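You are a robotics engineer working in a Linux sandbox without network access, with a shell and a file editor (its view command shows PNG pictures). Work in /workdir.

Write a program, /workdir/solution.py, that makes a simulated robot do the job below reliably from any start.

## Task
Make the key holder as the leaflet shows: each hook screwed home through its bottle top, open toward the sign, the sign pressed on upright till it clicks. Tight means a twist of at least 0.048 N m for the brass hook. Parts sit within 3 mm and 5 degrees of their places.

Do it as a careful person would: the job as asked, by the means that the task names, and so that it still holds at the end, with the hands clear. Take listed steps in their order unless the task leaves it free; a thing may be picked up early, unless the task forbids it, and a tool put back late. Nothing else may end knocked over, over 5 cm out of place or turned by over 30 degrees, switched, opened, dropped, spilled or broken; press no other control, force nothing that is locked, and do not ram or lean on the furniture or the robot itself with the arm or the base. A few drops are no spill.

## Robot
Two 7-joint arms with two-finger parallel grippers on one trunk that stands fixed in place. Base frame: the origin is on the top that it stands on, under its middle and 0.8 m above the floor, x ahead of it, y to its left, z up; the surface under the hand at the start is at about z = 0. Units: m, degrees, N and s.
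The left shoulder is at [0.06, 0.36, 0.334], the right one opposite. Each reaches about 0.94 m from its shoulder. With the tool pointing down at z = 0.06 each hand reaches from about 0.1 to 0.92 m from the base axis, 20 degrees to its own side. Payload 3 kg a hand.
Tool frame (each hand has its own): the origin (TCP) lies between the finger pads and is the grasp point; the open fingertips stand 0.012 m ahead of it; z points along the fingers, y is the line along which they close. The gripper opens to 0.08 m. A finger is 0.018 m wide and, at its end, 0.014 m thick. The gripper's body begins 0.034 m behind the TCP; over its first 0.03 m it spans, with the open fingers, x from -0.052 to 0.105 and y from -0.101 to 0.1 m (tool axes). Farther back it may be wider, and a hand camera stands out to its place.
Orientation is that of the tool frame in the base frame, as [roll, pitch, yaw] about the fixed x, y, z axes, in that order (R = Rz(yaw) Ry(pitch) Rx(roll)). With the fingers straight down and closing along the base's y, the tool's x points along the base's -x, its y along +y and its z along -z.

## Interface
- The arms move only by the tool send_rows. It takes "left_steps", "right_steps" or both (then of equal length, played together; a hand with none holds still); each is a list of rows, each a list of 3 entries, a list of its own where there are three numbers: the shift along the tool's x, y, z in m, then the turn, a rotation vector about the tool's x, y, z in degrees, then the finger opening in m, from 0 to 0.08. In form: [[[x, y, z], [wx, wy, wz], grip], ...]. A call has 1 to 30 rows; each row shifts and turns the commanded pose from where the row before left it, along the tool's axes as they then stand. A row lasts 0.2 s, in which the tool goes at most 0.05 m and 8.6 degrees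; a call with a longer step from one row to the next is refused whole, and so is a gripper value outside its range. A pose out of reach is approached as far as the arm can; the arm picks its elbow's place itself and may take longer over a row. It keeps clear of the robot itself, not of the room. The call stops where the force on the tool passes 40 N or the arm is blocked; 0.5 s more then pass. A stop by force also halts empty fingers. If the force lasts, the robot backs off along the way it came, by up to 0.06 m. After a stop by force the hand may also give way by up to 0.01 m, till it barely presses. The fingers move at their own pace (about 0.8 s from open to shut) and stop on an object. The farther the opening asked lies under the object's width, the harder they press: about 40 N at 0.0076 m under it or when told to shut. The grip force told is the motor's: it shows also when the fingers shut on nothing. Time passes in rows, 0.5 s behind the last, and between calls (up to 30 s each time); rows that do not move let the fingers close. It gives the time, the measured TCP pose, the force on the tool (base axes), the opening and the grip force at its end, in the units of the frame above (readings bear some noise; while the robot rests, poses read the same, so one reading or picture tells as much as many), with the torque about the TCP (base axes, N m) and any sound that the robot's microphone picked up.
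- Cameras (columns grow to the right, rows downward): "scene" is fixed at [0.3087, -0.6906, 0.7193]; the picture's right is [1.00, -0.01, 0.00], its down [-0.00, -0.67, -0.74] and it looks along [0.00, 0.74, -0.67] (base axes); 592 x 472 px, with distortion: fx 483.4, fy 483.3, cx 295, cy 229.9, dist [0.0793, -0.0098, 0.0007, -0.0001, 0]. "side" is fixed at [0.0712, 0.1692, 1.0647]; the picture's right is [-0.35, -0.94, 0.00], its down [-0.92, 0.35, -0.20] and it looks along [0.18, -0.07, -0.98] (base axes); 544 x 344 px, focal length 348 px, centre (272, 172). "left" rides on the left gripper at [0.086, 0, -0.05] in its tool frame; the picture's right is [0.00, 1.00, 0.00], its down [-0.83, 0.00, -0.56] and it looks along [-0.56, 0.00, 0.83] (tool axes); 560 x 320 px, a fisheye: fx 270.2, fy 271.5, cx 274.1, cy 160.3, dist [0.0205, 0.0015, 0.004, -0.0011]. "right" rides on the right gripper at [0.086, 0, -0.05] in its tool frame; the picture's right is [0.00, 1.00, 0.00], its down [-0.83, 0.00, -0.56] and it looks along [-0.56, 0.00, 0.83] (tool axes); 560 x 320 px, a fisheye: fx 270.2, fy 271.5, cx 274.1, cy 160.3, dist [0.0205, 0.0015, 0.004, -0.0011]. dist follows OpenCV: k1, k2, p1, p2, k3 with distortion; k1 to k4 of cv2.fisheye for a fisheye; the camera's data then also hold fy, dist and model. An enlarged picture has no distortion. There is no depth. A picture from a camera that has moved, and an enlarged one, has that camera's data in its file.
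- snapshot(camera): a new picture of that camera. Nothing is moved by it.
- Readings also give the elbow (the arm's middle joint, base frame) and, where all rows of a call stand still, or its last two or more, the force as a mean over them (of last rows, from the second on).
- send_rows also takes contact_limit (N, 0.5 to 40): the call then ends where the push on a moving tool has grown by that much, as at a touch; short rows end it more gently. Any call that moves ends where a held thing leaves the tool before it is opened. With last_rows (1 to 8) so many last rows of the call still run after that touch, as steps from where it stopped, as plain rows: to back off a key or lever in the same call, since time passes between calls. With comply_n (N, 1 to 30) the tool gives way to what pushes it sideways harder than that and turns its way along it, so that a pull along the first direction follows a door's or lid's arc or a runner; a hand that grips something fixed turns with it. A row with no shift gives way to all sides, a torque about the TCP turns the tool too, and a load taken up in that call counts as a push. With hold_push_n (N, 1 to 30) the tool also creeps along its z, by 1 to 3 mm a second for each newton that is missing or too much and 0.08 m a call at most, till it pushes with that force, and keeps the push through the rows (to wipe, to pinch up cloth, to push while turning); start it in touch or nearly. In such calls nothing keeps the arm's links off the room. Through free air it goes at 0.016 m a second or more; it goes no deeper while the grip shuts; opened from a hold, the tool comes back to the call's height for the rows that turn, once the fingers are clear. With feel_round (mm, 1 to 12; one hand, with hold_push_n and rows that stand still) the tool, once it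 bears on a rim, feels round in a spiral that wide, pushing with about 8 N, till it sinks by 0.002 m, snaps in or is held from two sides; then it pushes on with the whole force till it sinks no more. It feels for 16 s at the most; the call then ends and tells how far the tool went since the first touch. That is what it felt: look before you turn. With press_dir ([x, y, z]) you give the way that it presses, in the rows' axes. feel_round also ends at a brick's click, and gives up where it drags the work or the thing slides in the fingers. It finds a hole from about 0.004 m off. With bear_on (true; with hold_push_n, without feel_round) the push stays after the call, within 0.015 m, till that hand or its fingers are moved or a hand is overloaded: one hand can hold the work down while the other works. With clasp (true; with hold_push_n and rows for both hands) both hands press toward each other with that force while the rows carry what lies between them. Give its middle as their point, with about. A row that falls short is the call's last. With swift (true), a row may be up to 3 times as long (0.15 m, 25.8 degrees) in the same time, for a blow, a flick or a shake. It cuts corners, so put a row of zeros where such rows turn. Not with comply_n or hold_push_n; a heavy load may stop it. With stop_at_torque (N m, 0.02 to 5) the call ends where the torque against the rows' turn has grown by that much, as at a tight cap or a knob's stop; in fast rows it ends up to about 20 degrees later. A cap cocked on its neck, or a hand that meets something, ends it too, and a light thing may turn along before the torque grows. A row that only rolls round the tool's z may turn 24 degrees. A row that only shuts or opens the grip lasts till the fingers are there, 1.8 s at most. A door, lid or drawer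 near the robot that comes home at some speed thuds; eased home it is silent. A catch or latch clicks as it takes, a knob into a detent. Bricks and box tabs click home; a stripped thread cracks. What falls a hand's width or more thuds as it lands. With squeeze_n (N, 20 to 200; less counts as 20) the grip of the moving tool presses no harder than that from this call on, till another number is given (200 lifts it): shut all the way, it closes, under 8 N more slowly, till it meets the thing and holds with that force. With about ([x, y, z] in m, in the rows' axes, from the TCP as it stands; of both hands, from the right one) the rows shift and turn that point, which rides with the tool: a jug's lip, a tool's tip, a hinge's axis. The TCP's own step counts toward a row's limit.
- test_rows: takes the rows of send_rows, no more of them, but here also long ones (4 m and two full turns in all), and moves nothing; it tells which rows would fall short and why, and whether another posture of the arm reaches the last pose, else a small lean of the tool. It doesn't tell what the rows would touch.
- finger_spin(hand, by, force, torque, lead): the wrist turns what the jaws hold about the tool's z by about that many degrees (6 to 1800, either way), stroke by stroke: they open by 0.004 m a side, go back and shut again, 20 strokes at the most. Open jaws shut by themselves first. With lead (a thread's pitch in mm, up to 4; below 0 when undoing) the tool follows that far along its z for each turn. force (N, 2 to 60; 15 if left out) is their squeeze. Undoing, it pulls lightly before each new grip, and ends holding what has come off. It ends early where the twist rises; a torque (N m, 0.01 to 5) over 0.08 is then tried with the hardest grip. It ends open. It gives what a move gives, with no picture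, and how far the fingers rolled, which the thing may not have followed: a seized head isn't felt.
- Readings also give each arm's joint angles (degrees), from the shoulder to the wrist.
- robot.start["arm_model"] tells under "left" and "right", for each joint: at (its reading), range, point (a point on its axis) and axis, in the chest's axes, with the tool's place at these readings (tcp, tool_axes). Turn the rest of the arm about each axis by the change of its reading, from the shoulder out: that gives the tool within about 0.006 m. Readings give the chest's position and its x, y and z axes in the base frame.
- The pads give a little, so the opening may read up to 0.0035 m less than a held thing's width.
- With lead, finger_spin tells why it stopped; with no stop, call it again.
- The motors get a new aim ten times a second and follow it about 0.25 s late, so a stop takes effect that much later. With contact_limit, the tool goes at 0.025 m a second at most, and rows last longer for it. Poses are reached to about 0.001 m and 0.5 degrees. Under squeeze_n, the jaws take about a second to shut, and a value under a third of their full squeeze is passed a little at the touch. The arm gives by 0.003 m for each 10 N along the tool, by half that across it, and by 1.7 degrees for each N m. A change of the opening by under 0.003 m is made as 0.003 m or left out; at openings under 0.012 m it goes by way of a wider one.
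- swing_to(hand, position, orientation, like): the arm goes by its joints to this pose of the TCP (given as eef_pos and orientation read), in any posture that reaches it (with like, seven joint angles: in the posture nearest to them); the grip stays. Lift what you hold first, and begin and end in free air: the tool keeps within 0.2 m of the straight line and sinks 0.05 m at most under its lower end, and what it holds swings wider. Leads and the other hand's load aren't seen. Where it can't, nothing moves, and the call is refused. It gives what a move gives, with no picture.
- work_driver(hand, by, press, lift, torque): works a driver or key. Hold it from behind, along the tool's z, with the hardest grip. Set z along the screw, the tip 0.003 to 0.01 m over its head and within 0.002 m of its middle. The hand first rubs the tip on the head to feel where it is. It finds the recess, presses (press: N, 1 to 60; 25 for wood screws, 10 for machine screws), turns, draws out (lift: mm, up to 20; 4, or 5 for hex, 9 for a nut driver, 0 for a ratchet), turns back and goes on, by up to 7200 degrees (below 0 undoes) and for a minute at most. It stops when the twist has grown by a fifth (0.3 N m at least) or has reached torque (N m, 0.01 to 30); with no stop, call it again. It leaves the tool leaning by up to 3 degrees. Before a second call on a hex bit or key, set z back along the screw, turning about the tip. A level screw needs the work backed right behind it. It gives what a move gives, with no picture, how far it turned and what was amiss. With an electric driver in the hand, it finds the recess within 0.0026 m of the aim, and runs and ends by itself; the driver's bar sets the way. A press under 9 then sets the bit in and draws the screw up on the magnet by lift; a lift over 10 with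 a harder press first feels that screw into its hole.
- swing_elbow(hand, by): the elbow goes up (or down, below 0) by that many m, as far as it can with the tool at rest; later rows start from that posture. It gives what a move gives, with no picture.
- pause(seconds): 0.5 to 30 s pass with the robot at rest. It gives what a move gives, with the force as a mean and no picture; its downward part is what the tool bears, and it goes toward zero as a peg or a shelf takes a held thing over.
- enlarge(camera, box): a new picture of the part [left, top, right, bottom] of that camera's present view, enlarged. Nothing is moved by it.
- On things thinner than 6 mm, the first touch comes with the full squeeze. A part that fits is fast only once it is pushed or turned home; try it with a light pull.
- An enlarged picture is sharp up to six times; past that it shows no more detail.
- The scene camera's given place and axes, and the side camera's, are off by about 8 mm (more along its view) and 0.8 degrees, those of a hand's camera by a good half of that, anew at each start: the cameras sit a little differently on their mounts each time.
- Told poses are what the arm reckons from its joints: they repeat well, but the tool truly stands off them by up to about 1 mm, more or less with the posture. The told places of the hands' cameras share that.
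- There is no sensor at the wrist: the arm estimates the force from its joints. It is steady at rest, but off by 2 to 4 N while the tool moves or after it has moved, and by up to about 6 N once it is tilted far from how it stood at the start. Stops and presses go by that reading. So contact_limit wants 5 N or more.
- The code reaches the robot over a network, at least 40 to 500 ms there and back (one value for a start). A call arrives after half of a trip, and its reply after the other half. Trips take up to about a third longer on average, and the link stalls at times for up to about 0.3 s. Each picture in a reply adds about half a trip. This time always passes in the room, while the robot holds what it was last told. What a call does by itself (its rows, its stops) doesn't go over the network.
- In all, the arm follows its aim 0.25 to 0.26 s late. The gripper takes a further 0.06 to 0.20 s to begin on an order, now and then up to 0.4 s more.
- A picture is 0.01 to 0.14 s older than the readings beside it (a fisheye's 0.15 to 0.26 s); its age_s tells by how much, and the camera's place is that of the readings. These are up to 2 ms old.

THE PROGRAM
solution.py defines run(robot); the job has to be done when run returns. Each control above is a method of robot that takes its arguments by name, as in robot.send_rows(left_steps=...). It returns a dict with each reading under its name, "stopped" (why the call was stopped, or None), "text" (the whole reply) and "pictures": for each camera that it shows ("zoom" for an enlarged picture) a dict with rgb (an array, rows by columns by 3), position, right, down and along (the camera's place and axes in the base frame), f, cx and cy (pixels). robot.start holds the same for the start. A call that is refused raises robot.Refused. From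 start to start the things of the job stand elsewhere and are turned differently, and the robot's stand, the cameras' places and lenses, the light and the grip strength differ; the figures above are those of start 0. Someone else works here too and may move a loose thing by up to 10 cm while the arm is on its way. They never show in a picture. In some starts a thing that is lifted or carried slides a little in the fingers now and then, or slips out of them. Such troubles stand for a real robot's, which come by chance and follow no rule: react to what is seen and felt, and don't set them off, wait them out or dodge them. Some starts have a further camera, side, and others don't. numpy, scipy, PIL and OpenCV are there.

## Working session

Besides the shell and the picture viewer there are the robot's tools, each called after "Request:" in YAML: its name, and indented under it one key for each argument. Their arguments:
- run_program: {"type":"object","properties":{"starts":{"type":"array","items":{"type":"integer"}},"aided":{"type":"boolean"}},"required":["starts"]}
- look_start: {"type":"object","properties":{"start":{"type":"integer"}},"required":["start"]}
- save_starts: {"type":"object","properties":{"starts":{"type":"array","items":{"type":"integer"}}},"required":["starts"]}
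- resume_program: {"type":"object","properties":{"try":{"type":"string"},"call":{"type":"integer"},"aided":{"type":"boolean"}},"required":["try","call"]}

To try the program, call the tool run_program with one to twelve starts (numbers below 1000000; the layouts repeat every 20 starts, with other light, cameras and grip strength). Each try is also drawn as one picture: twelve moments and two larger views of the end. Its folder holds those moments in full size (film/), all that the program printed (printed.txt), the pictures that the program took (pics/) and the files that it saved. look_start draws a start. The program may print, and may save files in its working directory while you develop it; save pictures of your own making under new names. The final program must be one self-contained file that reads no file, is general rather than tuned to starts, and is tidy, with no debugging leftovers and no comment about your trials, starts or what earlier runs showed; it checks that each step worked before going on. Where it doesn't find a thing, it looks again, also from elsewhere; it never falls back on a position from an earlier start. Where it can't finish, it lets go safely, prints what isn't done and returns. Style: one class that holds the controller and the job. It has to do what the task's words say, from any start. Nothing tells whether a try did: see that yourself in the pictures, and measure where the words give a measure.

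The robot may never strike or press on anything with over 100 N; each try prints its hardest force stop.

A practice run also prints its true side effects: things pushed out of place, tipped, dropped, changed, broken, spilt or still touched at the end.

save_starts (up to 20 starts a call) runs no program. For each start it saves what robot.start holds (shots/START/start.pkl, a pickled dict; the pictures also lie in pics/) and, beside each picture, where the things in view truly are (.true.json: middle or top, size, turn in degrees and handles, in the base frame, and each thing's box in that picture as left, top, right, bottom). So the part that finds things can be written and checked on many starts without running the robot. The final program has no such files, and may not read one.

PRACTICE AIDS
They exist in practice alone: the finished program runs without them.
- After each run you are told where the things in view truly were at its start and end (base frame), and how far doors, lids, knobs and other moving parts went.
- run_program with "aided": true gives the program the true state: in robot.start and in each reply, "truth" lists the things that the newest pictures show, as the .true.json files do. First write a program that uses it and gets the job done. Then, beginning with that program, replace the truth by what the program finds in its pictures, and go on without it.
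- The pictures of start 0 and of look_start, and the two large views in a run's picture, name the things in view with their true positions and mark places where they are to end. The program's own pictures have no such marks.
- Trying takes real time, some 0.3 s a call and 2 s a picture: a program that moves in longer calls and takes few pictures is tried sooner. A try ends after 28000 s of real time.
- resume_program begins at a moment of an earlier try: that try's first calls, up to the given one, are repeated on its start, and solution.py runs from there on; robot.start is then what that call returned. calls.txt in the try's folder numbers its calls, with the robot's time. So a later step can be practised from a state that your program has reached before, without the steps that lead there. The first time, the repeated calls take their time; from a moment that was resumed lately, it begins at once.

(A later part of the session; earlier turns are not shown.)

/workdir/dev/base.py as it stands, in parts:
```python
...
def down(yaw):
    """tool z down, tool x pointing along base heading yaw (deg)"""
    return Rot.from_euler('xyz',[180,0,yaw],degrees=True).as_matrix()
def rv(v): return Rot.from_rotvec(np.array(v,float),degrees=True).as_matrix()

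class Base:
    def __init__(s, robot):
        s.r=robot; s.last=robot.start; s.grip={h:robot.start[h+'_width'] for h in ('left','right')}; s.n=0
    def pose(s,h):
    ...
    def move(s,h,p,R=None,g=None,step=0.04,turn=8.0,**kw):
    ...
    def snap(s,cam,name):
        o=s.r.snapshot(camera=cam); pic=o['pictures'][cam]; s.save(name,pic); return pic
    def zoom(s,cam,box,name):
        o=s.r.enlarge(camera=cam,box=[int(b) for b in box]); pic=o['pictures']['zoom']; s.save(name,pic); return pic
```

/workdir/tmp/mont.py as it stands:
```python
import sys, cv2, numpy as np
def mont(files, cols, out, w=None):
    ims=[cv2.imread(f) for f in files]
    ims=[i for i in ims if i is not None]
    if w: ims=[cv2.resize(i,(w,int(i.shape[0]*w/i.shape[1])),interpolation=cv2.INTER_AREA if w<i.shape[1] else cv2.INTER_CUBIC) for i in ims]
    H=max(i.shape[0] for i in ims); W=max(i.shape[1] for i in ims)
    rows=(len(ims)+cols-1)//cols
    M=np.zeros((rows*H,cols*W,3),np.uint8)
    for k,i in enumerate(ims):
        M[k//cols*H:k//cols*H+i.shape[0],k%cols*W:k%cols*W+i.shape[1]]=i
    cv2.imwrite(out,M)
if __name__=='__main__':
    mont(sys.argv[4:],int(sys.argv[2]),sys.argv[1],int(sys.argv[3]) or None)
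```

Request:
run_program:
  starts: [1,2,3,4,5,7,9,12,13,16,18,39]
  aided: true

```text
start 1: the program crashed; ended at 1 s after 1 calls; force stops 0; side effects: none; picture: runs/003_start1/film.png
truly, at the start (base frame, m): drilled red top middle [0.279, 0.387, 0.015], turned 156.0 degrees; drilled orange top middle [0.384, 0.416, 0.012], turned -129.0 degrees; drilled yellow top middle [0.469, 0.394, 0.015], turned -92.0 degrees; drilled green top middle [0.422, 0.319, 0.015], turned 160.0 degrees; drilled blue top middle [0.189, 0.126, 0.015], turned -178.0 degrees; brass hook middle [0.425, 0.21, 0.061], turned -90.0 degrees; brass hook middle [0.425, 0.135, 0.061], turned -90.0 degrees; brass hook middle [0.425, 0.06, 0.061], turned -90.0 degrees; brass hook middle [0.425, -0.015, 0.061], turned -90.0 degrees; brass hook middle [0.425, -0.09, 0.061], turned -90.0 degrees; white sign middle [0.372, -0.236, 0.016], turned -81.0 degrees; key holder leaflet middle [0.655, 0.186, 0.133], turned -82.0 degrees; key holder board middle [0.33, 0.06, 0.017], turned -90.0 degrees; silver top board middle [0.36, 0.695, 0.024], turned -89.0 degrees; teal plaque middle [0.295, 0.06, 0.022], turned -90.0 degrees; wooden hanger middle [0.668, 0.699, 0.006], turned -88.0 degrees
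truly, at the end (base frame, m): drilled red top middle [0.279, 0.387, 0.015], turned 156.0 degrees; drilled orange top middle [0.384, 0.416, 0.012], turned -129.0 degrees; drilled yellow top middle [0.469, 0.394, 0.015], turned -92.0 degrees; drilled green top middle [0.422, 0.319, 0.015], turned 160.0 degrees; drilled blue top middle [0.189, 0.126, 0.015], turned -178.0 degrees; brass hook middle [0.425, 0.21, 0.061], turned -90.0 degrees; brass hook middle [0.425, 0.135, 0.061], turned -90.0 degrees; brass hook middle [0.425, 0.06, 0.061], turned -90.0 degrees; brass hook middle [0.425, -0.015, 0.061], turned -90.0 degrees; brass hook middle [0.425, -0.09, 0.061], turned -90.0 degrees; white sign middle [0.372, -0.236, 0.016], turned -81.0 degrees; key holder leaflet middle [0.655, 0.186, 0.133], turned -82.0 degrees; key holder board middle [0.33, 0.06, 0.017], turned -90.0 degrees; silver top board middle [0.36, 0.695, 0.024], turned -89.0 degrees; teal plaque middle [0.295, 0.06, 0.022], turned -90.0 degrees; wooden hanger middle [0.668, 0.699, 0.006], turned -88.0 degrees
Traceback (most recent call last):
  File "solution.py", line 49, in run
    b.move('right',[0.42,-0.36,0.33],down(180))
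    ~~~~~~^^^^^^^^^^^^^^^^^^^^^^^^^^^^^^^^^^^^^
  File "solution.py", line 32, in move
    o=s.take(s.r.send_rows(**{h+'_steps':rows[:30]},**kw)); rows=rows[30:]
             ~~~~~~~~~~~~~^^^^^^^^^^^^^^^^^^^^^^^^^^^^^^^
Refused: 0.0802 is not a number from 0 to 0.08

start 2: the program ran to its end; ended at 7 s after 4 calls; force stops 0; side effects: none; picture: runs/003_start2/film.png
truly, at the start (base frame, m): drilled red top middle [0.402, 0.191, 0.015], turned 16.0 degrees; drilled orange top middle [0.394, 0.267, 0.012], turned -159.0 degrees; drilled yellow top middle [0.423, 0.137, 0.015], turned -144.0 degrees; drilled green top middle [0.218, 0.183, 0.015], turned -128.0 degrees; drilled blue top middle [0.203, 0.266, 0.012], turned 41.0 degrees; brass hook middle [0.425, 0.06, 0.061], turned -90.0 degrees; brass hook middle [0.425, -0.015, 0.061], turned -90.0 degrees; brass hook middle [0.425, -0.09, 0.061], turned -90.0 degrees; brass hook middle [0.425, -0.165, 0.061], turned -90.0 degrees; brass hook middle [0.425, -0.24, 0.061], turned -90.0 degrees; white sign middle [0.366, -0.368, 0.016], turned -56.0 degrees; key holder leaflet middle [0.705, -0.025, 0.133], turned -96.0 degrees; key holder board middle [0.33, -0.09, 0.017], turned -90.0 degrees; cordless screwdriver middle [0.488, -0.607, 0.13], turned -28.0 degrees; direction switch middle [0.483, -0.609, 0.16], slid to 0.0 (shut 0.0, open 0.008); screwdriver trigger middle [0.498, -0.612, 0.14], slid to -0.0 (shut 0.0, open 0.008)
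truly, at the end (base frame, m): drilled red top middle [0.402, 0.191, 0.015], turned 16.0 degrees; drilled orange top middle [0.394, 0.267, 0.012], turned -159.0 degrees; drilled yellow top middle [0.423, 0.137, 0.015], turned -144.0 degrees; drilled green top middle [0.218, 0.183, 0.015], turned -128.0 degrees; drilled blue top middle [0.203, 0.266, 0.012], turned 41.0 degrees; brass hook middle [0.425, 0.06, 0.061], turned -90.0 degrees; brass hook middle [0.425, -0.015, 0.061], turned -90.0 degrees; brass hook middle [0.425, -0.09, 0.061], turned -90.0 degrees; brass hook middle [0.425, -0.165, 0.061], turned -90.0 degrees; brass hook middle [0.425, -0.24, 0.061], turned -90.0 degrees; white sign middle [0.366, -0.368, 0.016], turned -56.0 degrees; cordless screwdriver middle [0.488, -0.607, 0.13], turned -28.0 degrees; screwdriver trigger middle [0.498, -0.612, 0.14], slid to -0.0 (shut 0.0, open 0.008); key holder board middle [0.33, -0.09, 0.017], turned -90.0 degrees; teal plaque middle [0.295, -0.09, 0.022], turned -90.0 degrees; bit holder middle [0.57, -0.651, 0.189], turned to 0.0 degrees (shut 0.0, open 360.0)
truly, parts that move: direction switch slides from 0 (shut) to 8 (open) mm: 0 at the start, 0 to 0 on the way, 0 at the end; screwdriver trigger slides from 0 (shut) to 8 (open) mm: -0 at the start, -0 to -0 on the way, -0 at the end; bit holder turns from 0 (shut) to 360 (open) degrees: 0 at the start, 0 to 0 on the way, 0 at the end
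right t 1.7 at [ 0.4196 -0.3598  0.3297] err mm [-0.4  0.2 -0.3] deg [-0.1 -0.1 -0. ] F [-0.8, -1.2, 2.4] w 0.08
left t 3.8 at [0.4196 0.2479 0.33  ] err mm [-0.4  0.9  0. ] deg [ 0.  -0.1 -0. ] F [-1.0, 0.1, 0.1] w 0.08
left t 6.0 at [ 0.4202 -0.0264  0.3206] err mm [ 0.2 -1.4  0.6] deg [-0.   0.2 -0.1] F [-0.2, 1.1, -1.0] w 0.08

start 3: the program ran to its end; ended at 6 s after 4 calls; force stops 0; side effects: none; picture: runs/003_start3/film.png
truly, at the start (base frame, m): drilled red top middle [0.302, 0.266, 0.012], turned -35.0 degrees; drilled orange top middle [0.187, -0.034, 0.015], turned -23.0 degrees; drilled yellow top middle [0.201, 0.029, 0.015], turned 44.0 degrees; drilled green top middle [0.37, 0.142, 0.015], turned 95.0 degrees; drilled blue top middle [0.179, 0.213, 0.012], turned 37.0 degrees; brass hook middle [0.425, 0.06, 0.061], turned -90.0 degrees; brass hook middle [0.425, -0.015, 0.061], turned -90.0 degrees; brass hook middle [0.425, -0.09, 0.061], turned -90.0 degrees; brass hook middle [0.425, -0.165, 0.061], turned -90.0 degrees; brass hook middle [0.425, -0.24, 0.061], turned -90.0 degrees; white sign middle [0.398, -0.364, 0.016], turned -125.0 degrees; key holder leaflet middle [0.648, 0.057, 0.133], turned -94.0 degrees; cordless screwdriver middle [0.488, -0.607, 0.13], turned -28.0 degrees; direction switch middle [0.483, -0.609, 0.16], slid to 0.0 (shut 0.0, open 0.008); screwdriver trigger middle [0.498, -0.612, 0.14], slid to -0.0 (shut 0.0, open 0.008); orange spray button middle [0.77, -0.57, 0.19], slid to -0.0 (shut 0.0, open 0.003)
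truly, at the end (base frame, m): drilled red top middle [0.302, 0.266, 0.012], turned -35.0 degrees; drilled orange top middle [0.187, -0.034, 0.015], turned -23.0 degrees; drilled yellow top middle [0.201, 0.029, 0.015], turned 44.0 degrees; drilled green top middle [0.37, 0.142, 0.015], turned 95.0 degrees; drilled blue top middle [0.179, 0.213, 0.012], turned 37.0 degrees; brass hook middle [0.425, 0.06, 0.061], turned -90.0 degrees; brass hook middle [0.425, -0.015, 0.061], turned -90.0 degrees; brass hook middle [0.425, -0.09, 0.061], turned -90.0 degrees; brass hook middle [0.425, -0.165, 0.061], turned -90.0 degrees; brass hook middle [0.425, -0.24, 0.061], turned -90.0 degrees; white sign middle [0.398, -0.364, 0.016], turned -125.0 degrees; cordless screwdriver middle [0.488, -0.607, 0.13], turned -28.0 degrees; key holder leaflet middle [0.648, 0.057, 0.133], turned -94.0 degrees; key holder board middle [0.33, -0.09, 0.017], turned -90.0 degrees; bit holder middle [0.57, -0.651, 0.189], turned to 0.0 degrees (shut 0.0, open 360.0); teal plaque middle [0.295, -0.09, 0.022], turned -90.0 degrees
truly, parts that move: direction switch slides from 0 (shut) to 8 (open) mm: 0 at the start, 0 to 0 on the way, 0 at the end; screwdriver trigger slides from 0 (shut) to 8 (open) mm: -0 at the start, -0 to -0 on the way, -0 at the end; orange spray button slides from 0 (shut) to 3 (open) mm: -0 at the start, -0 to -0 on the way, -0 at the end; bit holder turns from 0 (shut) to 360 (open) degrees: 0 at the start, 0 to 0 on the way, 0 at the end
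right t 1.6 at [ 0.4201 -0.3599  0.3301] err mm [0.1 0.1 0.1] deg [-0.  -0.1 -0. ] F [0.1, -0.6, -0.1] w 0.08
left t 3.5 at [0.42   0.2372 0.3298] err mm [ 0.   0.1 -0.2] deg [-0.  -0.2 -0. ] F [-2.1, -0.9, 0.1] w 0.08
left t 5.2 at [0.4197 0.0577 0.3204] err mm [-0.3  0.7  0.4] deg [-0.1  0.3 -0.2] F [-0.3, -1.6, -0.1] w 0.08

start 4: the program ran to its end; ended at 6 s after 4 calls; force stops 0; side effects: none; picture: runs/003_start4/film.png
truly, at the start (base frame, m): drilled red top middle [0.189, 0.205, 0.015], turned -31.0 degrees; drilled orange top middle [0.303, 0.287, 0.015], turned 45.0 degrees; drilled yellow top middle [0.418, 0.327, 0.006], turned 47.0 degrees; drilled green top middle [0.383, 0.166, 0.015], turned 121.0 degrees; drilled blue top middle [0.195, 0.059, 0.015], turned -173.0 degrees; brass hook middle [0.425, 0.11, 0.061], turned -90.0 degrees; brass hook middle [0.425, 0.035, 0.061], turned -90.0 degrees; brass hook middle [0.425, -0.04, 0.061], turned -90.0 degrees; brass hook middle [0.425, -0.115, 0.061], turned -90.0 degrees; brass hook middle [0.425, -0.19, 0.061], turned -90.0 degrees; white sign middle [0.272, -0.292, 0.016], turned -19.0 degrees; key holder leaflet middle [0.655, 0.133, 0.133], turned -101.0 degrees; cordless screwdriver middle [0.488, -0.557, 0.13], turned -28.0 degrees; direction switch middle [0.483, -0.559, 0.16], slid to 0.0 (shut 0.0, open 0.008); screwdriver trigger middle [0.498, -0.562, 0.14], slid to -0.0 (shut 0.0, open 0.008); key holder board middle [0.33, -0.04, 0.017], turned -90.0 degrees
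truly, at the end (base frame, m): drilled red top middle [0.189, 0.205, 0.015], turned -31.0 degrees; drilled orange top middle [0.303, 0.287, 0.015], turned 45.0 degrees; drilled yellow top middle [0.418, 0.327, 0.006], turned 47.0 degrees; drilled green top middle [0.383, 0.166, 0.015], turned 121.0 degrees; drilled blue top middle [0.195, 0.059, 0.015], turned -173.0 degrees; brass hook middle [0.425, 0.11, 0.061], turned -90.0 degrees; brass hook middle [0.425, 0.035, 0.061], turned -90.0 degrees; brass hook middle [0.425, -0.04, 0.061], turned -90.0 degrees; brass hook middle [0.425, -0.115, 0.061], turned -90.0 degrees; brass hook middle [0.425, -0.19, 0.061], turned -90.0 degrees; white sign middle [0.272, -0.292, 0.016], turned -19.0 degrees; cordless screwdriver middle [0.488, -0.557, 0.13], turned -28.0 degrees; bit holder middle [0.57, -0.601, 0.189], turned to 0.0 degrees (shut 0.0, open 360.0); key holder leaflet middle [0.655, 0.133, 0.133], turned -101.0 degrees; key holder board middle [0.33, -0.04, 0.017], turned -90.0 degrees; teal plaque middle [0.295, -0.04, 0.022], turned -90.0 degrees
truly, parts that move: direction switch slides from 0 (shut) to 8 (open) mm: 0 at the start, 0 to 0 on the way, 0 at the end; screwdriver trigger slides from 0 (shut) to 8 (open) mm: -0 at the start, -0 to -0 on the way, -0 at the end; bit holder turns from 0 (shut) to 360 (open) degrees: 0 at the start, 0 to 0 on the way, 0 at the end
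right t 1.7 at [ 0.4199 -0.3605  0.3299] err mm [-0.1 -0.5 -0.1] deg [-0.2 -0.1 -0. ] F [-1.2, 0.7, 0.0] w 0.08
left t 3.3 at [0.4198 0.2258 0.3294] err mm [-0.2  0.1 -0.6] deg [ 0.  -0.3  0. ] F [-0.1, 1.0, 0.4] w 0.08
left t 4.9 at [0.4195 0.1326 0.3205] err mm [-0.5 -0.4  0.5] deg [-0.2  0.1 -0.2] F [-0.1, 0.8, 2.2] w 0.08

start 5: the program ran to its end; ended at 6 s after 4 calls; force stops 0; side effects: none; picture: runs/003_start5/film.png
truly, at the start (base frame, m): drilled red top middle [0.393, 0.346, 0.015], turned -170.0 degrees; drilled orange top middle [0.213, 0.315, 0.015], turned -127.0 degrees; drilled yellow top middle [0.254, 0.247, 0.015], turned -104.0 degrees; drilled green top middle [0.18, 0.108, 0.013], turned 39.0 degrees; drilled blue top middle [0.28, 0.365, 0.013], turned 168.0 degrees; brass hook middle [0.425, 0.16, 0.061], turned -90.0 degrees; brass hook middle [0.425, 0.085, 0.061], turned -90.0 degrees; brass hook middle [0.425, 0.01, 0.061], turned -90.0 degrees; brass hook middle [0.425, -0.065, 0.061], turned -90.0 degrees; brass hook middle [0.425, -0.14, 0.061], turned -90.0 degrees; white sign middle [0.359, -0.29, 0.016], turned -79.0 degrees; key holder leaflet middle [0.688, 0.127, 0.133], turned -90.0 degrees; key holder board middle [0.33, 0.01, 0.017], turned -90.0 degrees; teal plaque middle [0.295, 0.01, 0.022], turned -90.0 degrees; silver top board middle [0.36, 0.645, 0.024], turned -89.0 degrees; wooden hanger middle [0.668, 0.649, 0.006], turned -88.0 degrees
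truly, at the end (base frame, m): drilled red top middle [0.393, 0.346, 0.015], turned -170.0 degrees; drilled orange top middle [0.213, 0.315, 0.015], turned -127.0 degrees; drilled yellow top middle [0.254, 0.247, 0.015], turned -104.0 degrees; drilled green top middle [0.18, 0.108, 0.013], turned 39.0 degrees; drilled blue top middle [0.28, 0.365, 0.013], turned 168.0 degrees; brass hook middle [0.425, 0.16, 0.061], turned -90.0 degrees; brass hook middle [0.425, 0.085, 0.061], turned -90.0 degrees; brass hook middle [0.425, 0.01, 0.061], turned -90.0 degrees; brass hook middle [0.425, -0.065, 0.061], turned -90.0 degrees; brass hook middle [0.425, -0.14, 0.061], turned -90.0 degrees; white sign middle [0.359, -0.29, 0.016], turned -79.0 degrees; direction switch middle [0.483, -0.509, 0.16], slid to 0.0 (shut 0.0, open 0.008); cordless screwdriver middle [0.488, -0.507, 0.13], turned -28.0 degrees; screwdriver trigger middle [0.498, -0.512, 0.14], slid to -0.0 (shut 0.0, open 0.008); bit holder middle [0.57, -0.551, 0.189], turned to 0.0 degrees (shut 0.0, open 360.0); key holder board middle [0.33, 0.01, 0.017], turned -90.0 degrees
truly, parts that move: direction switch slides from 0 (shut) to 8 (open) mm: 0 at the start, 0 to 0 on the way, 0 at the end; screwdriver trigger slides from 0 (shut) to 8 (open) mm: -0 at the start, -0 to -0 on the way, -0 at the end; bit holder turns from 0 (shut) to 360 (open) degrees: 0 at the start, 0 to 0 on the way, 0 at the end
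right t 2.4 at [ 0.4189 -0.36    0.3297] err mm [-1.1  0.  -0.3] deg [-0.2 -0.1 -0. ] F [1.5, -0.4, 0.0] w 0.08
left t 3.4 at [0.4196 0.3658 0.3299] err mm [-0.4  0.1 -0.1] deg [ 0.  -0.2  0.1] F [3.4, -0.3, -0.7] w 0.08
left t 5.3 at [0.4198 0.1263 0.3196] err mm [-0.2 -0.7 -0.4] deg [-0.1  0.3 -0.3] F [1.8, 0.2, 0.6] w 0.08

start 7: the program ran to its end; ended at 6 s after 4 calls; force stops 0; side effects: none; picture: runs/003_start7/film.png
truly, at the start (base frame, m): drilled red top middle [0.445, 0.331, 0.015], turned -14.0 degrees; drilled orange top middle [0.291, 0.257, 0.015], turned 12.0 degrees; drilled yellow top middle [0.229, 0.307, 0.015], turned -85.0 degrees; drilled green top middle [0.268, 0.366, 0.012], turned -137.0 degrees; drilled blue top middle [0.365, 0.347, 0.015], turned -79.0 degrees; brass hook middle [0.425, 0.16, 0.061], turned -90.0 degrees; brass hook middle [0.425, 0.085, 0.061], turned -90.0 degrees; brass hook middle [0.425, 0.01, 0.061], turned -90.0 degrees; brass hook middle [0.425, -0.065, 0.061], turned -90.0 degrees; brass hook middle [0.425, -0.14, 0.061], turned -90.0 degrees; white sign middle [0.33, -0.32, 0.016], turned 66.0 degrees; key holder leaflet middle [0.688, 0.108, 0.133], turned -101.0 degrees; key holder board middle [0.33, 0.01, 0.017], turned -90.0 degrees
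truly, at the end (base frame, m): drilled red top middle [0.445, 0.331, 0.015], turned -14.0 degrees; drilled orange top middle [0.291, 0.257, 0.015], turned 12.0 degrees; drilled yellow top middle [0.229, 0.307, 0.015], turned -85.0 degrees; drilled green top middle [0.268, 0.366, 0.012], turned -137.0 degrees; drilled blue top middle [0.365, 0.347, 0.015], turned -79.0 degrees; brass hook middle [0.425, 0.16, 0.061], turned -90.0 degrees; brass hook middle [0.425, 0.085, 0.061], turned -90.0 degrees; brass hook middle [0.425, 0.01, 0.061], turned -90.0 degrees; brass hook middle [0.425, -0.065, 0.061], turned -90.0 degrees; brass hook middle [0.425, -0.14, 0.061], turned -90.0 degrees; white sign middle [0.33, -0.32, 0.016], turned 66.0 degrees; cordless screwdriver middle [0.488, -0.507, 0.13], turned -28.0 degrees; bit holder middle [0.57, -0.551, 0.189], turned to 0.0 degrees (shut 0.0, open 360.0); key holder board middle [0.33, 0.01, 0.017], turned -90.0 degrees; teal plaque middle [0.295, 0.01, 0.022], turned -90.0 degrees; battery pack middle [0.487, -0.507, 0.03], turned -28.0 degrees
truly, parts that move: screwdriver trigger slides from 0 (shut) to 8 (open) mm: -0 at the start, -0 to -0 on the way, -0 at the end; bit holder turns from 0 (shut) to 360 (open) degrees: 0 at the start, 0 to 0 on the way, 0 at the end
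right t 2.7 at [ 0.4193 -0.3605  0.3293] err mm [-0.7 -0.5 -0.7] deg [-0.2 -0.2 -0. ] F [1.8, -0.6, 0.1] w 0.08
left t 3.7 at [0.4195 0.3016 0.33  ] err mm [-0.5  0.1  0. ] deg [ 0.  0. -0.] F [0.5, -0.6, 1.6] w 0.08
left t 5.5 at [0.4203 0.1076 0.3198] err mm [ 0.3 -0.4 -0.2] deg [-0.1  0.2  0.1] F [2.2, 0.7, 1.2] w 0.08

start 9: the program ran to its end; ended at 5 s after 4 calls; force stops 0; side effects: none; picture: runs/003_start9/film.png
truly, at the start (base frame, m): drilled red top middle [0.181, 0.079, 0.013], turned 89.0 degrees; drilled orange top middle [0.428, 0.184, 0.015], turned -92.0 degrees; drilled yellow top middle [0.353, 0.182, 0.015], turned -164.0 degrees; drilled green top middle [0.296, 0.151, 0.015], turned -7.0 degrees; drilled blue top middle [0.438, 0.251, 0.015], turned 107.0 degrees; brass hook middle [0.425, 0.06, 0.061], turned -90.0 degrees; brass hook middle [0.425, -0.015, 0.061], turned -90.0 degrees; brass hook middle [0.425, -0.09, 0.061], turned -90.0 degrees; brass hook middle [0.425, -0.165, 0.061], turned -90.0 degrees; brass hook middle [0.425, -0.24, 0.061], turned -90.0 degrees; white sign middle [0.374, -0.39, 0.016], turned -100.0 degrees; key holder leaflet middle [0.643, -0.014, 0.133], turned -102.0 degrees; key holder board middle [0.33, -0.09, 0.017], turned -90.0 degrees; teal plaque middle [0.295, -0.09, 0.022], turned -90.0 degrees; cordless screwdriver middle [0.488, -0.607, 0.13], turned -28.0 degrees; orange spray button middle [0.77, -0.57, 0.19], slid to -0.0 (shut 0.0, open 0.003)
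truly, at the end (base frame, m): drilled red top middle [0.181, 0.079, 0.013], turned 89.0 degrees; drilled orange top middle [0.428, 0.184, 0.015], turned -92.0 degrees; drilled yellow top middle [0.353, 0.182, 0.015], turned -164.0 degrees; drilled green top middle [0.296, 0.151, 0.015], turned -7.0 degrees; drilled blue top middle [0.438, 0.251, 0.015], turned 107.0 degrees; brass hook middle [0.425, 0.06, 0.061], turned -90.0 degrees; brass hook middle [0.425, -0.015, 0.061], turned -90.0 degrees; brass hook middle [0.425, -0.09, 0.061], turned -90.0 degrees; brass hook middle [0.425, -0.165, 0.061], turned -90.0 degrees; brass hook middle [0.425, -0.24, 0.061], turned -90.0 degrees; white sign middle [0.374, -0.39, 0.016], turned -100.0 degrees; cordless screwdriver middle [0.488, -0.607, 0.13], turned -28.0 degrees; key holder leaflet middle [0.643, -0.014, 0.133], turned -102.0 degrees; screwdriver trigger middle [0.498, -0.612, 0.14], slid to -0.0 (shut 0.0, open 0.008); key holder board middle [0.33, -0.09, 0.017], turned -90.0 degrees; teal plaque middle [0.295, -0.09, 0.022], turned -90.0 degrees
truly, parts that move: orange spray button slides from 0 (shut) to 3 (open) mm: -0 at the start, -0 to -0 on the way, -0 at the end; screwdriver trigger slides from 0 (shut) to 8 (open) mm: -0 at the start, -0 to -0 on the way, -0 at the end
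right t 1.8 at [ 0.419  -0.3597  0.3296] err mm [-1.   0.3 -0.4] deg [-0.1 -0.2 -0. ] F [-0.3, 0.8, 0.9] w 0.0799
left t 3.0 at [0.4202 0.1953 0.3299] err mm [ 0.2  0.7 -0.1] deg [ 0.  -0.2 -0. ] F [0.4, -1.1, 0.6] w 0.0799
left t 4.8 at [ 0.4195 -0.015   0.3199] err mm [-0.5 -1.  -0.1] deg [-0.3  0.4 -0.2] F [-0.6, -0.2, -1.4] w 0.0799

start 12: the program ran to its end; ended at 7 s after 4 calls; force stops 0; side effects: none; picture: runs/003_start12/film.png
truly, at the start (base frame, m): drilled red top middle [0.178, 0.154, 0.012], turned 173.0 degrees; drilled orange top middle [0.18, 0.317, 0.013], turned 6.0 degrees; drilled yellow top middle [0.424, 0.321, 0.015], turned 55.0 degrees; drilled green top middle [0.398, 0.243, 0.015], turned 60.0 degrees; drilled blue top middle [0.241, 0.33, 0.015], turned 132.0 degrees; brass hook middle [0.425, 0.16, 0.061], turned -90.0 degrees; brass hook middle [0.425, 0.085, 0.061], turned -90.0 degrees; brass hook middle [0.425, 0.01, 0.061], turned -90.0 degrees; brass hook middle [0.425, -0.065, 0.061], turned -90.0 degrees; brass hook middle [0.425, -0.14, 0.061], turned -90.0 degrees; white sign middle [0.3, -0.349, 0.013], turned -179.0 degrees; key holder leaflet middle [0.614, 0.116, 0.133], turned -90.0 degrees; orange spray button middle [0.77, -0.47, 0.19], slid to -0.0 (shut 0.0, open 0.003); wooden hanger middle [0.668, 0.649, 0.006], turned -88.0 degrees; silver top board middle [0.36, 0.645, 0.024], turned -88.0 degrees; orange spray paint can middle [0.77, -0.47, 0.09], turned -90.0 degrees
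truly, at the end (base frame, m): drilled red top middle [0.178, 0.154, 0.012], turned 173.0 degrees; drilled orange top middle [0.18, 0.317, 0.013], turned 6.0 degrees; drilled yellow top middle [0.424, 0.321, 0.015], turned 55.0 degrees; drilled green top middle [0.398, 0.243, 0.015], turned 60.0 degrees; drilled blue top middle [0.241, 0.33, 0.015], turned 132.0 degrees; brass hook middle [0.425, 0.16, 0.061], turned -90.0 degrees; brass hook middle [0.425, 0.085, 0.061], turned -90.0 degrees; brass hook middle [0.425, 0.01, 0.061], turned -90.0 degrees; brass hook middle [0.425, -0.065, 0.061], turned -90.0 degrees; brass hook middle [0.425, -0.14, 0.061], turned -90.0 degrees; white sign middle [0.3, -0.349, 0.013], turned -179.0 degrees; cordless screwdriver middle [0.488, -0.507, 0.13], turned -28.0 degrees; bit holder middle [0.57, -0.551, 0.189], turned to 0.0 degrees (shut 0.0, open 360.0); key holder leaflet middle [0.614, 0.116, 0.133], turned -90.0 degrees; key holder board middle [0.33, 0.01, 0.017], turned -90.0 degrees; teal plaque middle [0.295, 0.01, 0.022], turned -90.0 degrees
truly, parts that move: orange spray button slides from 0 (shut) to 3 (open) mm: -0 at the start, -0 to -0 on the way, -0 at the end; bit holder turns from 0 (shut) to 360 (open) degrees: 0 at the start, 0 to 0 on the way, 0 at the end
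right t 2.6 at [ 0.4195 -0.3606  0.3288] err mm [-0.5 -0.6 -1.2] deg [-0.1 -0.1 -0. ] F [0.7, 0.6, -0.2] w 0.0799
left t 4.0 at [0.4198 0.3678 0.3292] err mm [-0.2 -0.1 -0.8] deg [ 0.  -0.2 -0. ] F [-2.2, -1.1, 0.0] w 0.0799
left t 6.2 at [0.4199 0.1155 0.3212] err mm [-0.1 -0.5  1.2] deg [ 0.2  0.3 -0.1] F [-2.6, -0.3, -0.1] w 0.0799

start 13: the program ran to its end; ended at 6 s after 4 calls; force stops 0; side effects: none; picture: runs/003_start13/film.png
truly, at the start (base frame, m): drilled red top middle [0.357, 0.252, 0.015], turned 108.0 degrees; drilled orange top middle [0.178, 0.084, 0.012], turned -140.0 degrees; drilled yellow top middle [0.403, 0.364, 0.014], turned -172.0 degrees; drilled green top middle [0.413, 0.221, 0.015], turned 169.0 degrees; drilled blue top middle [0.255, 0.318, 0.015], turned 41.0 degrees; brass hook middle [0.425, 0.16, 0.061], turned -90.0 degrees; brass hook middle [0.425, 0.085, 0.061], turned -90.0 degrees; brass hook middle [0.425, 0.01, 0.061], turned -90.0 degrees; brass hook middle [0.425, -0.065, 0.061], turned -90.0 degrees; brass hook middle [0.425, -0.14, 0.061], turned -90.0 degrees; white sign middle [0.383, -0.29, 0.016], turned -90.0 degrees; key holder leaflet middle [0.671, 0.141, 0.133], turned -84.0 degrees; key holder board middle [0.33, 0.01, 0.017], turned -90.0 degrees; teal plaque middle [0.295, 0.01, 0.022], turned -90.0 degrees; silver top board middle [0.36, 0.645, 0.024], turned -89.0 degrees
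truly, at the end (base frame, m): drilled red top middle [0.357, 0.252, 0.015], turned 108.0 degrees; drilled orange top middle [0.178, 0.084, 0.012], turned -140.0 degrees; drilled yellow top middle [0.403, 0.364, 0.014], turned -172.0 degrees; drilled green top middle [0.413, 0.221, 0.015], turned 169.0 degrees; drilled blue top middle [0.255, 0.318, 0.015], turned 41.0 degrees; brass hook middle [0.425, 0.16, 0.061], turned -90.0 degrees; brass hook middle [0.425, 0.085, 0.061], turned -90.0 degrees; brass hook middle [0.425, 0.01, 0.061], turned -90.0 degrees; brass hook middle [0.425, -0.065, 0.061], turned -90.0 degrees; brass hook middle [0.425, -0.14, 0.061], turned -90.0 degrees; white sign middle [0.383, -0.29, 0.016], turned -90.0 degrees; direction switch middle [0.483, -0.509, 0.16], slid to 0.0 (shut 0.0, open 0.008); cordless screwdriver middle [0.488, -0.507, 0.13], turned -28.0 degrees; screwdriver trigger middle [0.498, -0.512, 0.14], slid to -0.0 (shut 0.0, open 0.008); bit holder middle [0.57, -0.551, 0.189], turned to 0.0 degrees (shut 0.0, open 360.0); key holder leaflet middle [0.671, 0.141, 0.133], turned -84.0 degrees
truly, parts that move: direction switch slides from 0 (shut) to 8 (open) mm: 0 at the start, 0 to 0 on the way, 0 at the end; screwdriver trigger slides from 0 (shut) to 8 (open) mm: -0 at the start, -0 to -0 on the way, -0 at the end; bit holder turns from 0 (shut) to 360 (open) degrees: 0 at the start, 0 to 0 on the way, 0 at the end
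right t 3.1 at [ 0.4198 -0.3594  0.3296] err mm [-0.2  0.6 -0.4] deg [ 0. -0.  0.] F [-1.3, 0.6, -0.3] w 0.08
left t 4.2 at [0.4198 0.3522 0.3297] err mm [-0.2 -0.4 -0.3] deg [ 0.  -0.1 -0. ] F [0.3, -0.5, -0.6] w 0.08
left t 6.1 at [0.4195 0.1406 0.3204] err mm [-0.5 -0.4  0.4] deg [-0.2 -0.   0.1] F [-0.3, -0.6, 0.5] w 0.08

start 16: the program crashed; ended at 0 s after 1 calls; force stops 0; side effects: none; picture: runs/003_start16/film.png
truly, at the start (base frame, m): drilled red top middle [0.434, 0.368, 0.012], turned -177.0 degrees; drilled orange top middle [0.187, 0.043, 0.015], turned 81.0 degrees; drilled yellow top middle [0.202, 0.1, 0.015], turned 160.0 degrees; drilled green top middle [0.196, 0.365, 0.013], turned -147.0 degrees; drilled blue top middle [0.261, 0.316, 0.015], turned 46.0 degrees; brass hook middle [0.425, 0.16, 0.061], turned -90.0 degrees; brass hook middle [0.425, 0.085, 0.061], turned -90.0 degrees; brass hook middle [0.425, 0.01, 0.061], turned -90.0 degrees; brass hook middle [0.425, -0.065, 0.061], turned -90.0 degrees; brass hook middle [0.425, -0.14, 0.061], turned -90.0 degrees; white sign middle [0.323, -0.292, 0.016], turned -151.0 degrees; key holder leaflet middle [0.688, 0.096, 0.133], turned -75.0 degrees; key holder board middle [0.33, 0.01, 0.017], turned -90.0 degrees; teal plaque middle [0.295, 0.01, 0.022], turned -90.0 degrees; orange spray button middle [0.77, -0.47, 0.19], slid to -0.0 (shut 0.0, open 0.003)
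truly, at the end (base frame, m): drilled red top middle [0.434, 0.368, 0.012], turned -177.0 degrees; drilled orange top middle [0.187, 0.043, 0.015], turned 81.0 degrees; drilled yellow top middle [0.202, 0.1, 0.015], turned 160.0 degrees; drilled green top middle [0.196, 0.365, 0.013], turned -147.0 degrees; drilled blue top middle [0.261, 0.316, 0.015], turned 46.0 degrees; brass hook middle [0.425, 0.16, 0.061], turned -90.0 degrees; brass hook middle [0.425, 0.085, 0.061], turned -90.0 degrees; brass hook middle [0.425, 0.01, 0.061], turned -90.0 degrees; brass hook middle [0.425, -0.065, 0.061], turned -90.0 degrees; brass hook middle [0.425, -0.14, 0.061], turned -90.0 degrees; white sign middle [0.323, -0.292, 0.016], turned -151.0 degrees; key holder leaflet middle [0.688, 0.096, 0.133], turned -75.0 degrees; key holder board middle [0.33, 0.01, 0.017], turned -90.0 degrees; teal plaque middle [0.295, 0.01, 0.022], turned -90.0 degrees; orange spray button middle [0.77, -0.47, 0.19], slid to -0.0 (shut 0.0, open 0.003)
truly, parts that move: orange spray button slides from 0 (shut) to 3 (open) mm: -0 at the start, -0 to -0 on the way, -0 at the end
Traceback (most recent call last):
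  File "solution.py", line 49, in run
    b.move('right',[0.42,-0.36,0.33],down(180))
    ~~~~~~^^^^^^^^^^^^^^^^^^^^^^^^^^^^^^^^^^^^^
  File "solution.py", line 32, in move
    o=s.take(s.r.send_rows(**{h+'_steps':rows[:30]},**kw)); rows=rows[30:]
             ~~~~~~~~~~~~~^^^^^^^^^^^^^^^^^^^^^^^^^^^^^^^
Refused: 0.0801 is not a number from 0 to 0.08

start 18: the program ran to its end; ended at 7 s after 4 calls; force stops 0; side effects: none; picture: runs/003_start18/film.png
truly, at the start (base frame, m): drilled red top middle [0.445, 0.391, 0.015], turned -171.0 degrees; drilled orange top middle [0.193, 0.386, 0.015], turned -62.0 degrees; drilled yellow top middle [0.413, 0.315, 0.015], turned -90.0 degrees; drilled green top middle [0.332, 0.356, 0.015], turned 98.0 degrees; drilled blue top middle [0.18, 0.194, 0.013], turned 151.0 degrees; brass hook middle [0.425, 0.21, 0.061], turned -90.0 degrees; brass hook middle [0.425, 0.135, 0.061], turned -90.0 degrees; brass hook middle [0.425, 0.06, 0.061], turned -90.0 degrees; brass hook middle [0.425, -0.015, 0.061], turned -90.0 degrees; brass hook middle [0.425, -0.09, 0.061], turned -90.0 degrees; white sign middle [0.323, -0.186, 0.016], turned 165.0 degrees; key holder board middle [0.33, 0.06, 0.017], turned -90.0 degrees; key holder leaflet middle [0.71, 0.142, 0.133], turned -71.0 degrees; teal plaque middle [0.295, 0.06, 0.022], turned -90.0 degrees; silver top board middle [0.36, 0.695, 0.024], turned -88.0 degrees; cordless screwdriver middle [0.488, -0.457, 0.13], turned -28.0 degrees
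truly, at the end (base frame, m): drilled red top middle [0.445, 0.391, 0.015], turned -171.0 degrees; drilled orange top middle [0.193, 0.386, 0.015], turned -62.0 degrees; drilled yellow top middle [0.413, 0.315, 0.015], turned -90.0 degrees; drilled green top middle [0.332, 0.356, 0.015], turned 98.0 degrees; drilled blue top middle [0.18, 0.194, 0.013], turned 151.0 degrees; brass hook middle [0.425, 0.21, 0.061], turned -90.0 degrees; brass hook middle [0.425, 0.135, 0.061], turned -90.0 degrees; brass hook middle [0.425, 0.06, 0.061], turned -90.0 degrees; brass hook middle [0.425, -0.015, 0.061], turned -90.0 degrees; brass hook middle [0.425, -0.09, 0.061], turned -90.0 degrees; white sign middle [0.323, -0.186, 0.016], turned 165.0 degrees; cordless screwdriver middle [0.488, -0.457, 0.13], turned -28.0 degrees; bit holder middle [0.57, -0.501, 0.189], turned to 0.0 degrees (shut 0.0, open 360.0); key holder board middle [0.33, 0.06, 0.017], turned -90.0 degrees; battery pack middle [0.487, -0.457, 0.03], turned -28.0 degrees; teal plaque middle [0.295, 0.06, 0.022], turned -90.0 degrees
truly, parts that move: bit holder turns from 0 (shut) to 360 (open) degrees: 0 at the start, 0 to 0 on the way, 0 at the end
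right t 2.4 at [ 0.4194 -0.3599  0.3303] err mm [-0.6  0.1  0.3] deg [-0.2 -0.1 -0.1] F [-0.4, -0.2, -0.4] w 0.08
left t 4.3 at [0.4199 0.4388 0.3299] err mm [-0.1  0.  -0.1] deg [ 0.1 -0.  -0.1] F [0.9, 0.3, 2.8] w 0.08
left t 7.2 at [0.4192 0.1423 0.3195] err mm [-0.8  0.3 -0.5] deg [-0.1 -0.1  0.2] F [0.3, 1.3, 2.1] w 0.08

start 39: the program ran to its end; ended at 6 s after 4 calls; force stops 0; side effects: none; picture: runs/003_start39/film.png
truly, at the start (base frame, m): drilled red top middle [0.41, 0.415, 0.013], turned -41.0 degrees; drilled orange top middle [0.199, 0.183, 0.015], turned 46.0 degrees; drilled yellow top middle [0.201, 0.298, 0.015], turned -39.0 degrees; drilled green top middle [0.26, 0.415, 0.013], turned 8.0 degrees; drilled blue top middle [0.357, 0.418, 0.012], turned 87.0 degrees; brass hook middle [0.425, 0.21, 0.061], turned -90.0 degrees; brass hook middle [0.425, 0.135, 0.061], turned -90.0 degrees; brass hook middle [0.425, 0.06, 0.061], turned -90.0 degrees; brass hook middle [0.425, -0.015, 0.061], turned -90.0 degrees; brass hook middle [0.425, -0.09, 0.061], turned -90.0 degrees; white sign middle [0.253, -0.192, 0.016], turned 149.0 degrees; key holder leaflet middle [0.694, 0.189, 0.133], turned -88.0 degrees; key holder board middle [0.33, 0.06, 0.017], turned -90.0 degrees; teal plaque middle [0.295, 0.06, 0.022], turned -90.0 degrees; silver top board middle [0.36, 0.695, 0.024], turned -89.0 degrees; wooden hanger middle [0.668, 0.699, 0.006], turned -88.0 degrees
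truly, at the end (base frame, m): drilled red top middle [0.41, 0.415, 0.013], turned -41.0 degrees; drilled orange top middle [0.199, 0.183, 0.015], turned 46.0 degrees; drilled yellow top middle [0.201, 0.298, 0.015], turned -39.0 degrees; drilled green top middle [0.26, 0.415, 0.013], turned 8.0 degrees; drilled blue top middle [0.357, 0.418, 0.012], turned 87.0 degrees; brass hook middle [0.425, 0.21, 0.061], turned -90.0 degrees; brass hook middle [0.425, 0.135, 0.061], turned -90.0 degrees; brass hook middle [0.425, 0.06, 0.061], turned -90.0 degrees; brass hook middle [0.425, -0.015, 0.061], turned -90.0 degrees; brass hook middle [0.425, -0.09, 0.061], turned -90.0 degrees; white sign middle [0.253, -0.192, 0.016], turned 149.0 degrees; cordless screwdriver middle [0.488, -0.457, 0.13], turned -28.0 degrees; screwdriver trigger middle [0.498, -0.462, 0.14], slid to -0.0 (shut 0.0, open 0.008); bit holder middle [0.57, -0.501, 0.189], turned to 0.0 degrees (shut 0.0, open 360.0); battery pack middle [0.487, -0.457, 0.03], turned -28.0 degrees; key holder board middle [0.33, 0.06, 0.017], turned -90.0 degrees
truly, parts that move: screwdriver trigger slides from 0 (shut) to 8 (open) mm: -0 at the start, -0 to -0 on the way, -0 at the end; bit holder turns from 0 (shut) to 360 (open) degrees: 0 at the start, 0 to 0 on the way, 0 at the end
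right t 2.8 at [ 0.4187 -0.3607  0.3303] err mm [-1.3 -0.7  0.3] deg [-0.2 -0.1 -0. ] F [1.1, -0.8, -1.6] w 0.08
left t 3.7 at [0.4198 0.5076 0.3299] err mm [-0.2  0.2 -0.1] deg [ 0.1 -0.1  0.1] F [-1.3, -0.1, -1.4] w 0.08
left t 6.0 at [0.4199 0.1892 0.3198] err mm [-0.1  0.2 -0.2] deg [-0.3  0.2 -0.1] F [-1.0, -2.4, 0.1] w 0.08
```

```bash
cd /workdir; sed -i "s/s.grip={h:robot.start\[h+'_width'\] for/s.grip={h:min(0.08,robot.start[h+'_width']) for/" dev/base.py; python3 tmp/mont.py tmp/a.png 4 480 runs/003_start*/leaf.png; python3 -c "
import cv2
i=cv2.imread('tmp/a.png'); cv2.imwrite('tmp/a.png',i[::-1,::-1])"
```

```text
(no output)
```

View /workdir/tmp/a.png

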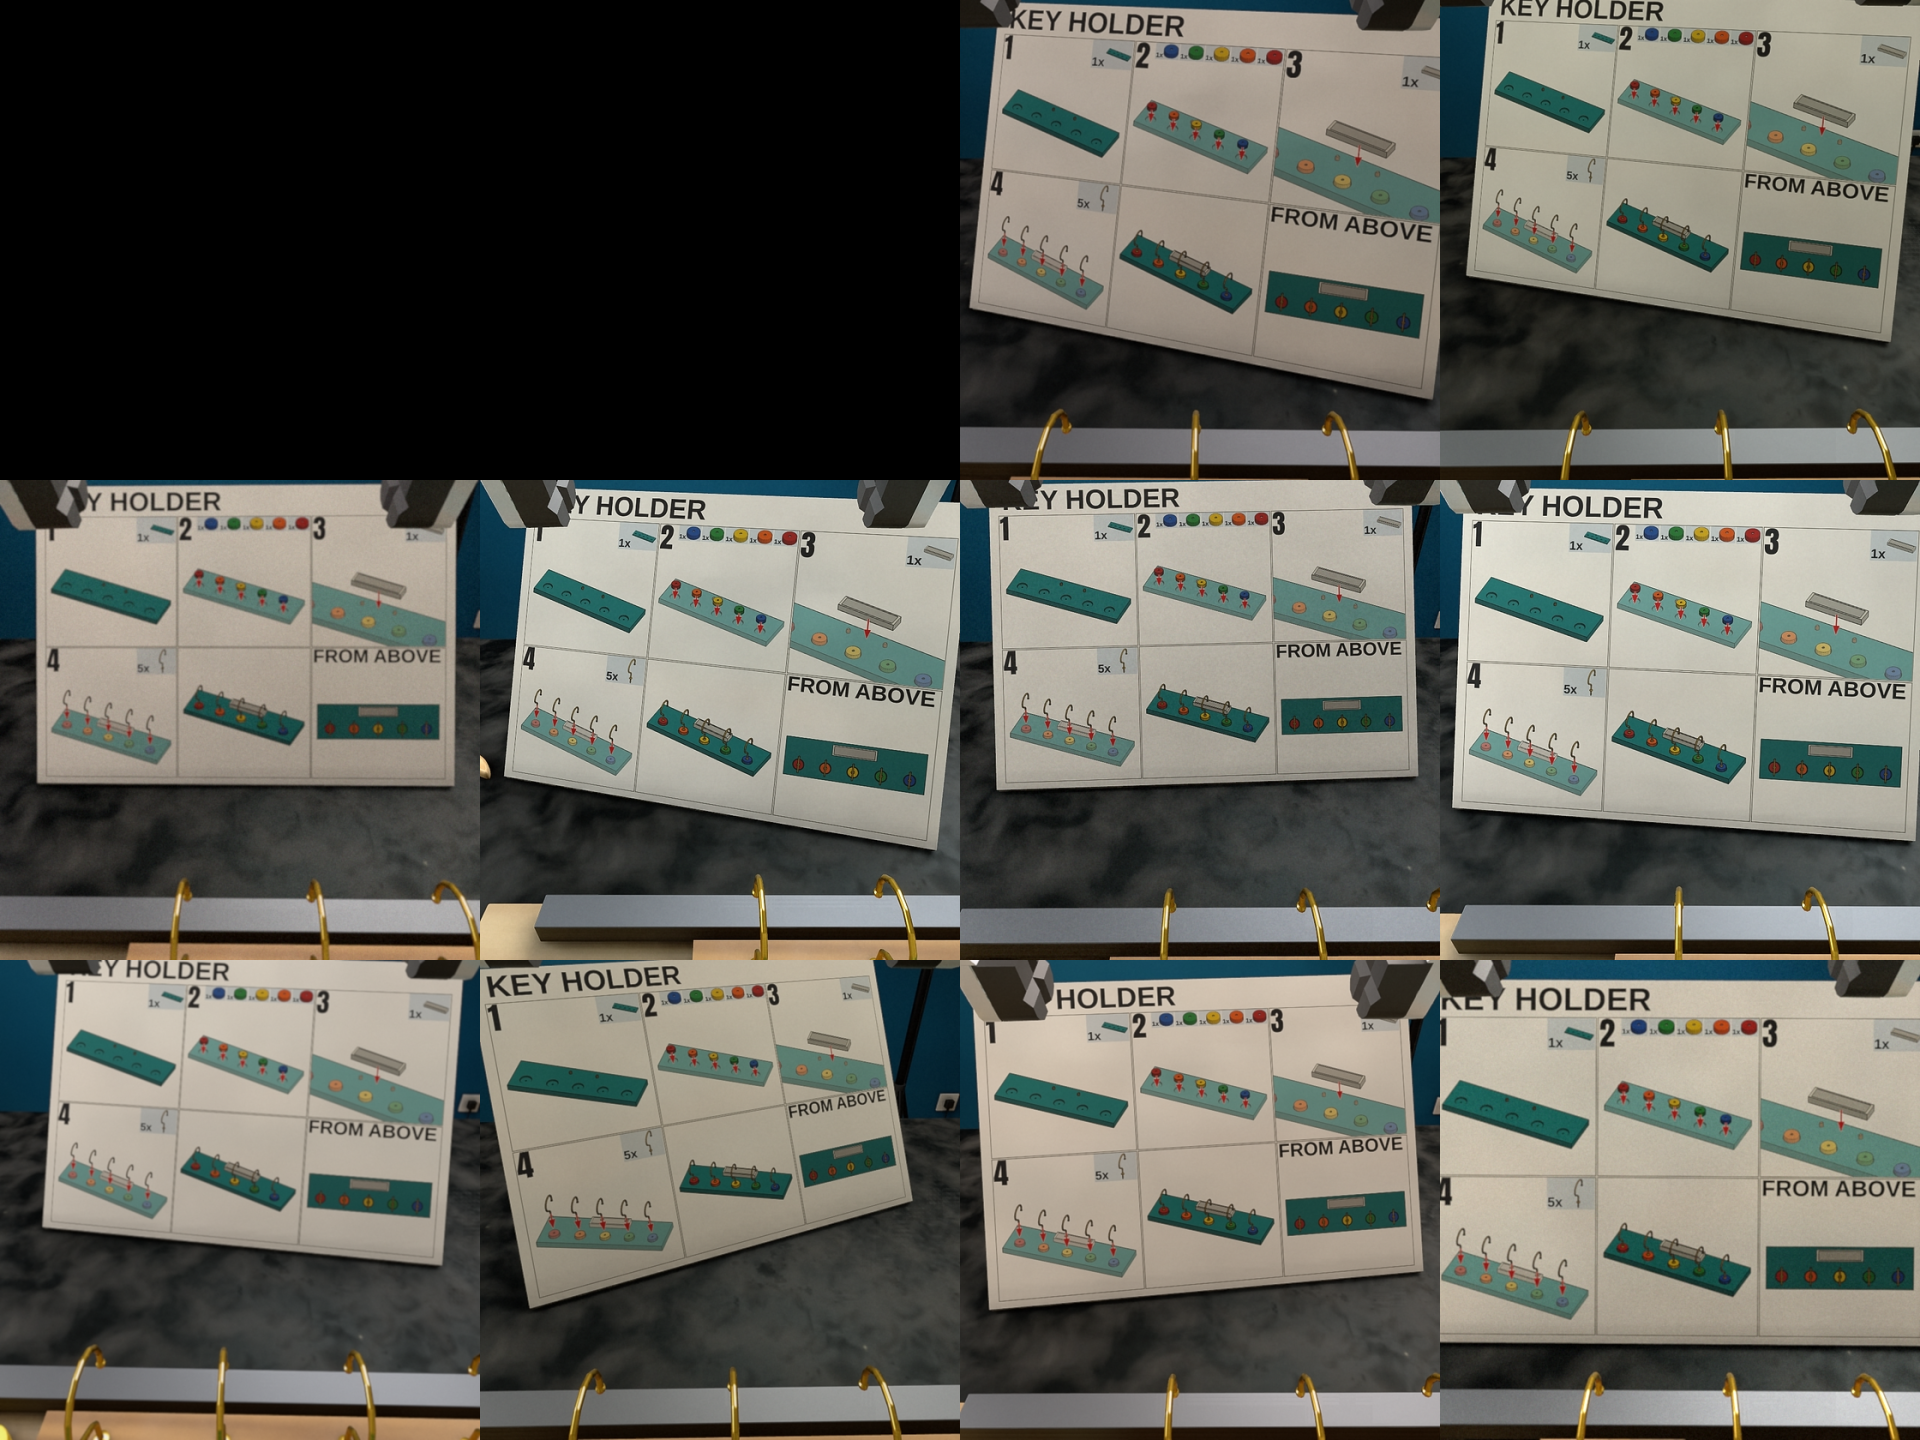

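```bash
cd /workdir; cat >> dev/base.py <<'E'

def project(pic,P):
    P=np.atleast_2d(np.array(P,float))-pic['position']
    X,Y,Z=P@pic['right'],P@pic['down'],P@pic['along']
    x,y=X/Z,Y/Z
    m=pic.get('model'); 
    if m=='fisheye':
        r=np.hypot(X,Y); th=np.arctan2(r,Z); k=pic['dist']
        d=th*(1+k[0]*th**2+k[1]*th**4+k[2]*th**6+k[3]*th**8)/np.maximum(r,1e-9)
        x,y=X*d,Y*d
    elif m=='radial':
        k1,k2,p1,p2,k3=pic['dist']; r2=x*x+y*y; d=1+k1*r2+k2*r2**2+k3*r2**3
        x,y=x*d+2*p1*x*y+p2*(r2+2*x*x),y*d+p1*(r2+2*y*y)+2*p2*x*y
    return np.c_[pic['cx']+pic['f']*x,pic['cy']+pic.get('fy',pic['f'])*y]
def zoom_at(b,cam,P,half,name):
    pic=b.r.snapshot(camera=cam)['pictures'][cam]
    u,v=project(pic,P)[0]
    return b.zoom(cam,[max(0,u-half),max(0,v-half),min(559,u+half),min(319,v+half)],name)
E
cat > dev/ex3.py <<'E'
def run(robot):
    b=Base(robot)
    b.move('right',[0.42,-0.36,0.33],down(180))
    b.move('right',[0.30,-0.30,0.12],down(180))
    zoom_at(b,'right',[0.27,-0.3,0.02],110,'sign')
    b.move('left',[0.425,0.33,0.25],down(90))
    b.move('left',[0.425,0.24,0.13],down(90)@rv([0,-40,0]))
    zoom_at(b,'left',[0.425,0.16,0.07],90,'hookside')
    b.move('left',[0.465,0.24,0.13],down(90)@rv([0,-40,0]))
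    zoom_at(b,'left',[0.425,0.16,0.07],90,'hookside2')
    b.move('left',[0.335,0.33,0.2],down(180))
    b.move('left',[0.335,0.33,0.08],down(180))
    zoom_at(b,'left',[0.335,0.367,0.012],50,'orange')
    b.move('left',[0.3,0.16,0.2],down(180))
    b.move('left',[0.28,0.16,0.07],down(180))
    zoom_at(b,'left',[0.275,0.16,0.025],60,'seat')
    b.move('left',[0.31,0.03,0.07],down(180))
    zoom_at(b,'left',[0.325,0.04,0.03],50,'peg')
    b.snap('left','full')
    b.move('left',[0.33,0.01,0.25],down(180))
    b.zoom('left',[90,0,470,200],'plaque')
E
cat dev/base.py dev/ex3.py > solution.py
```

```text
(no output)
```

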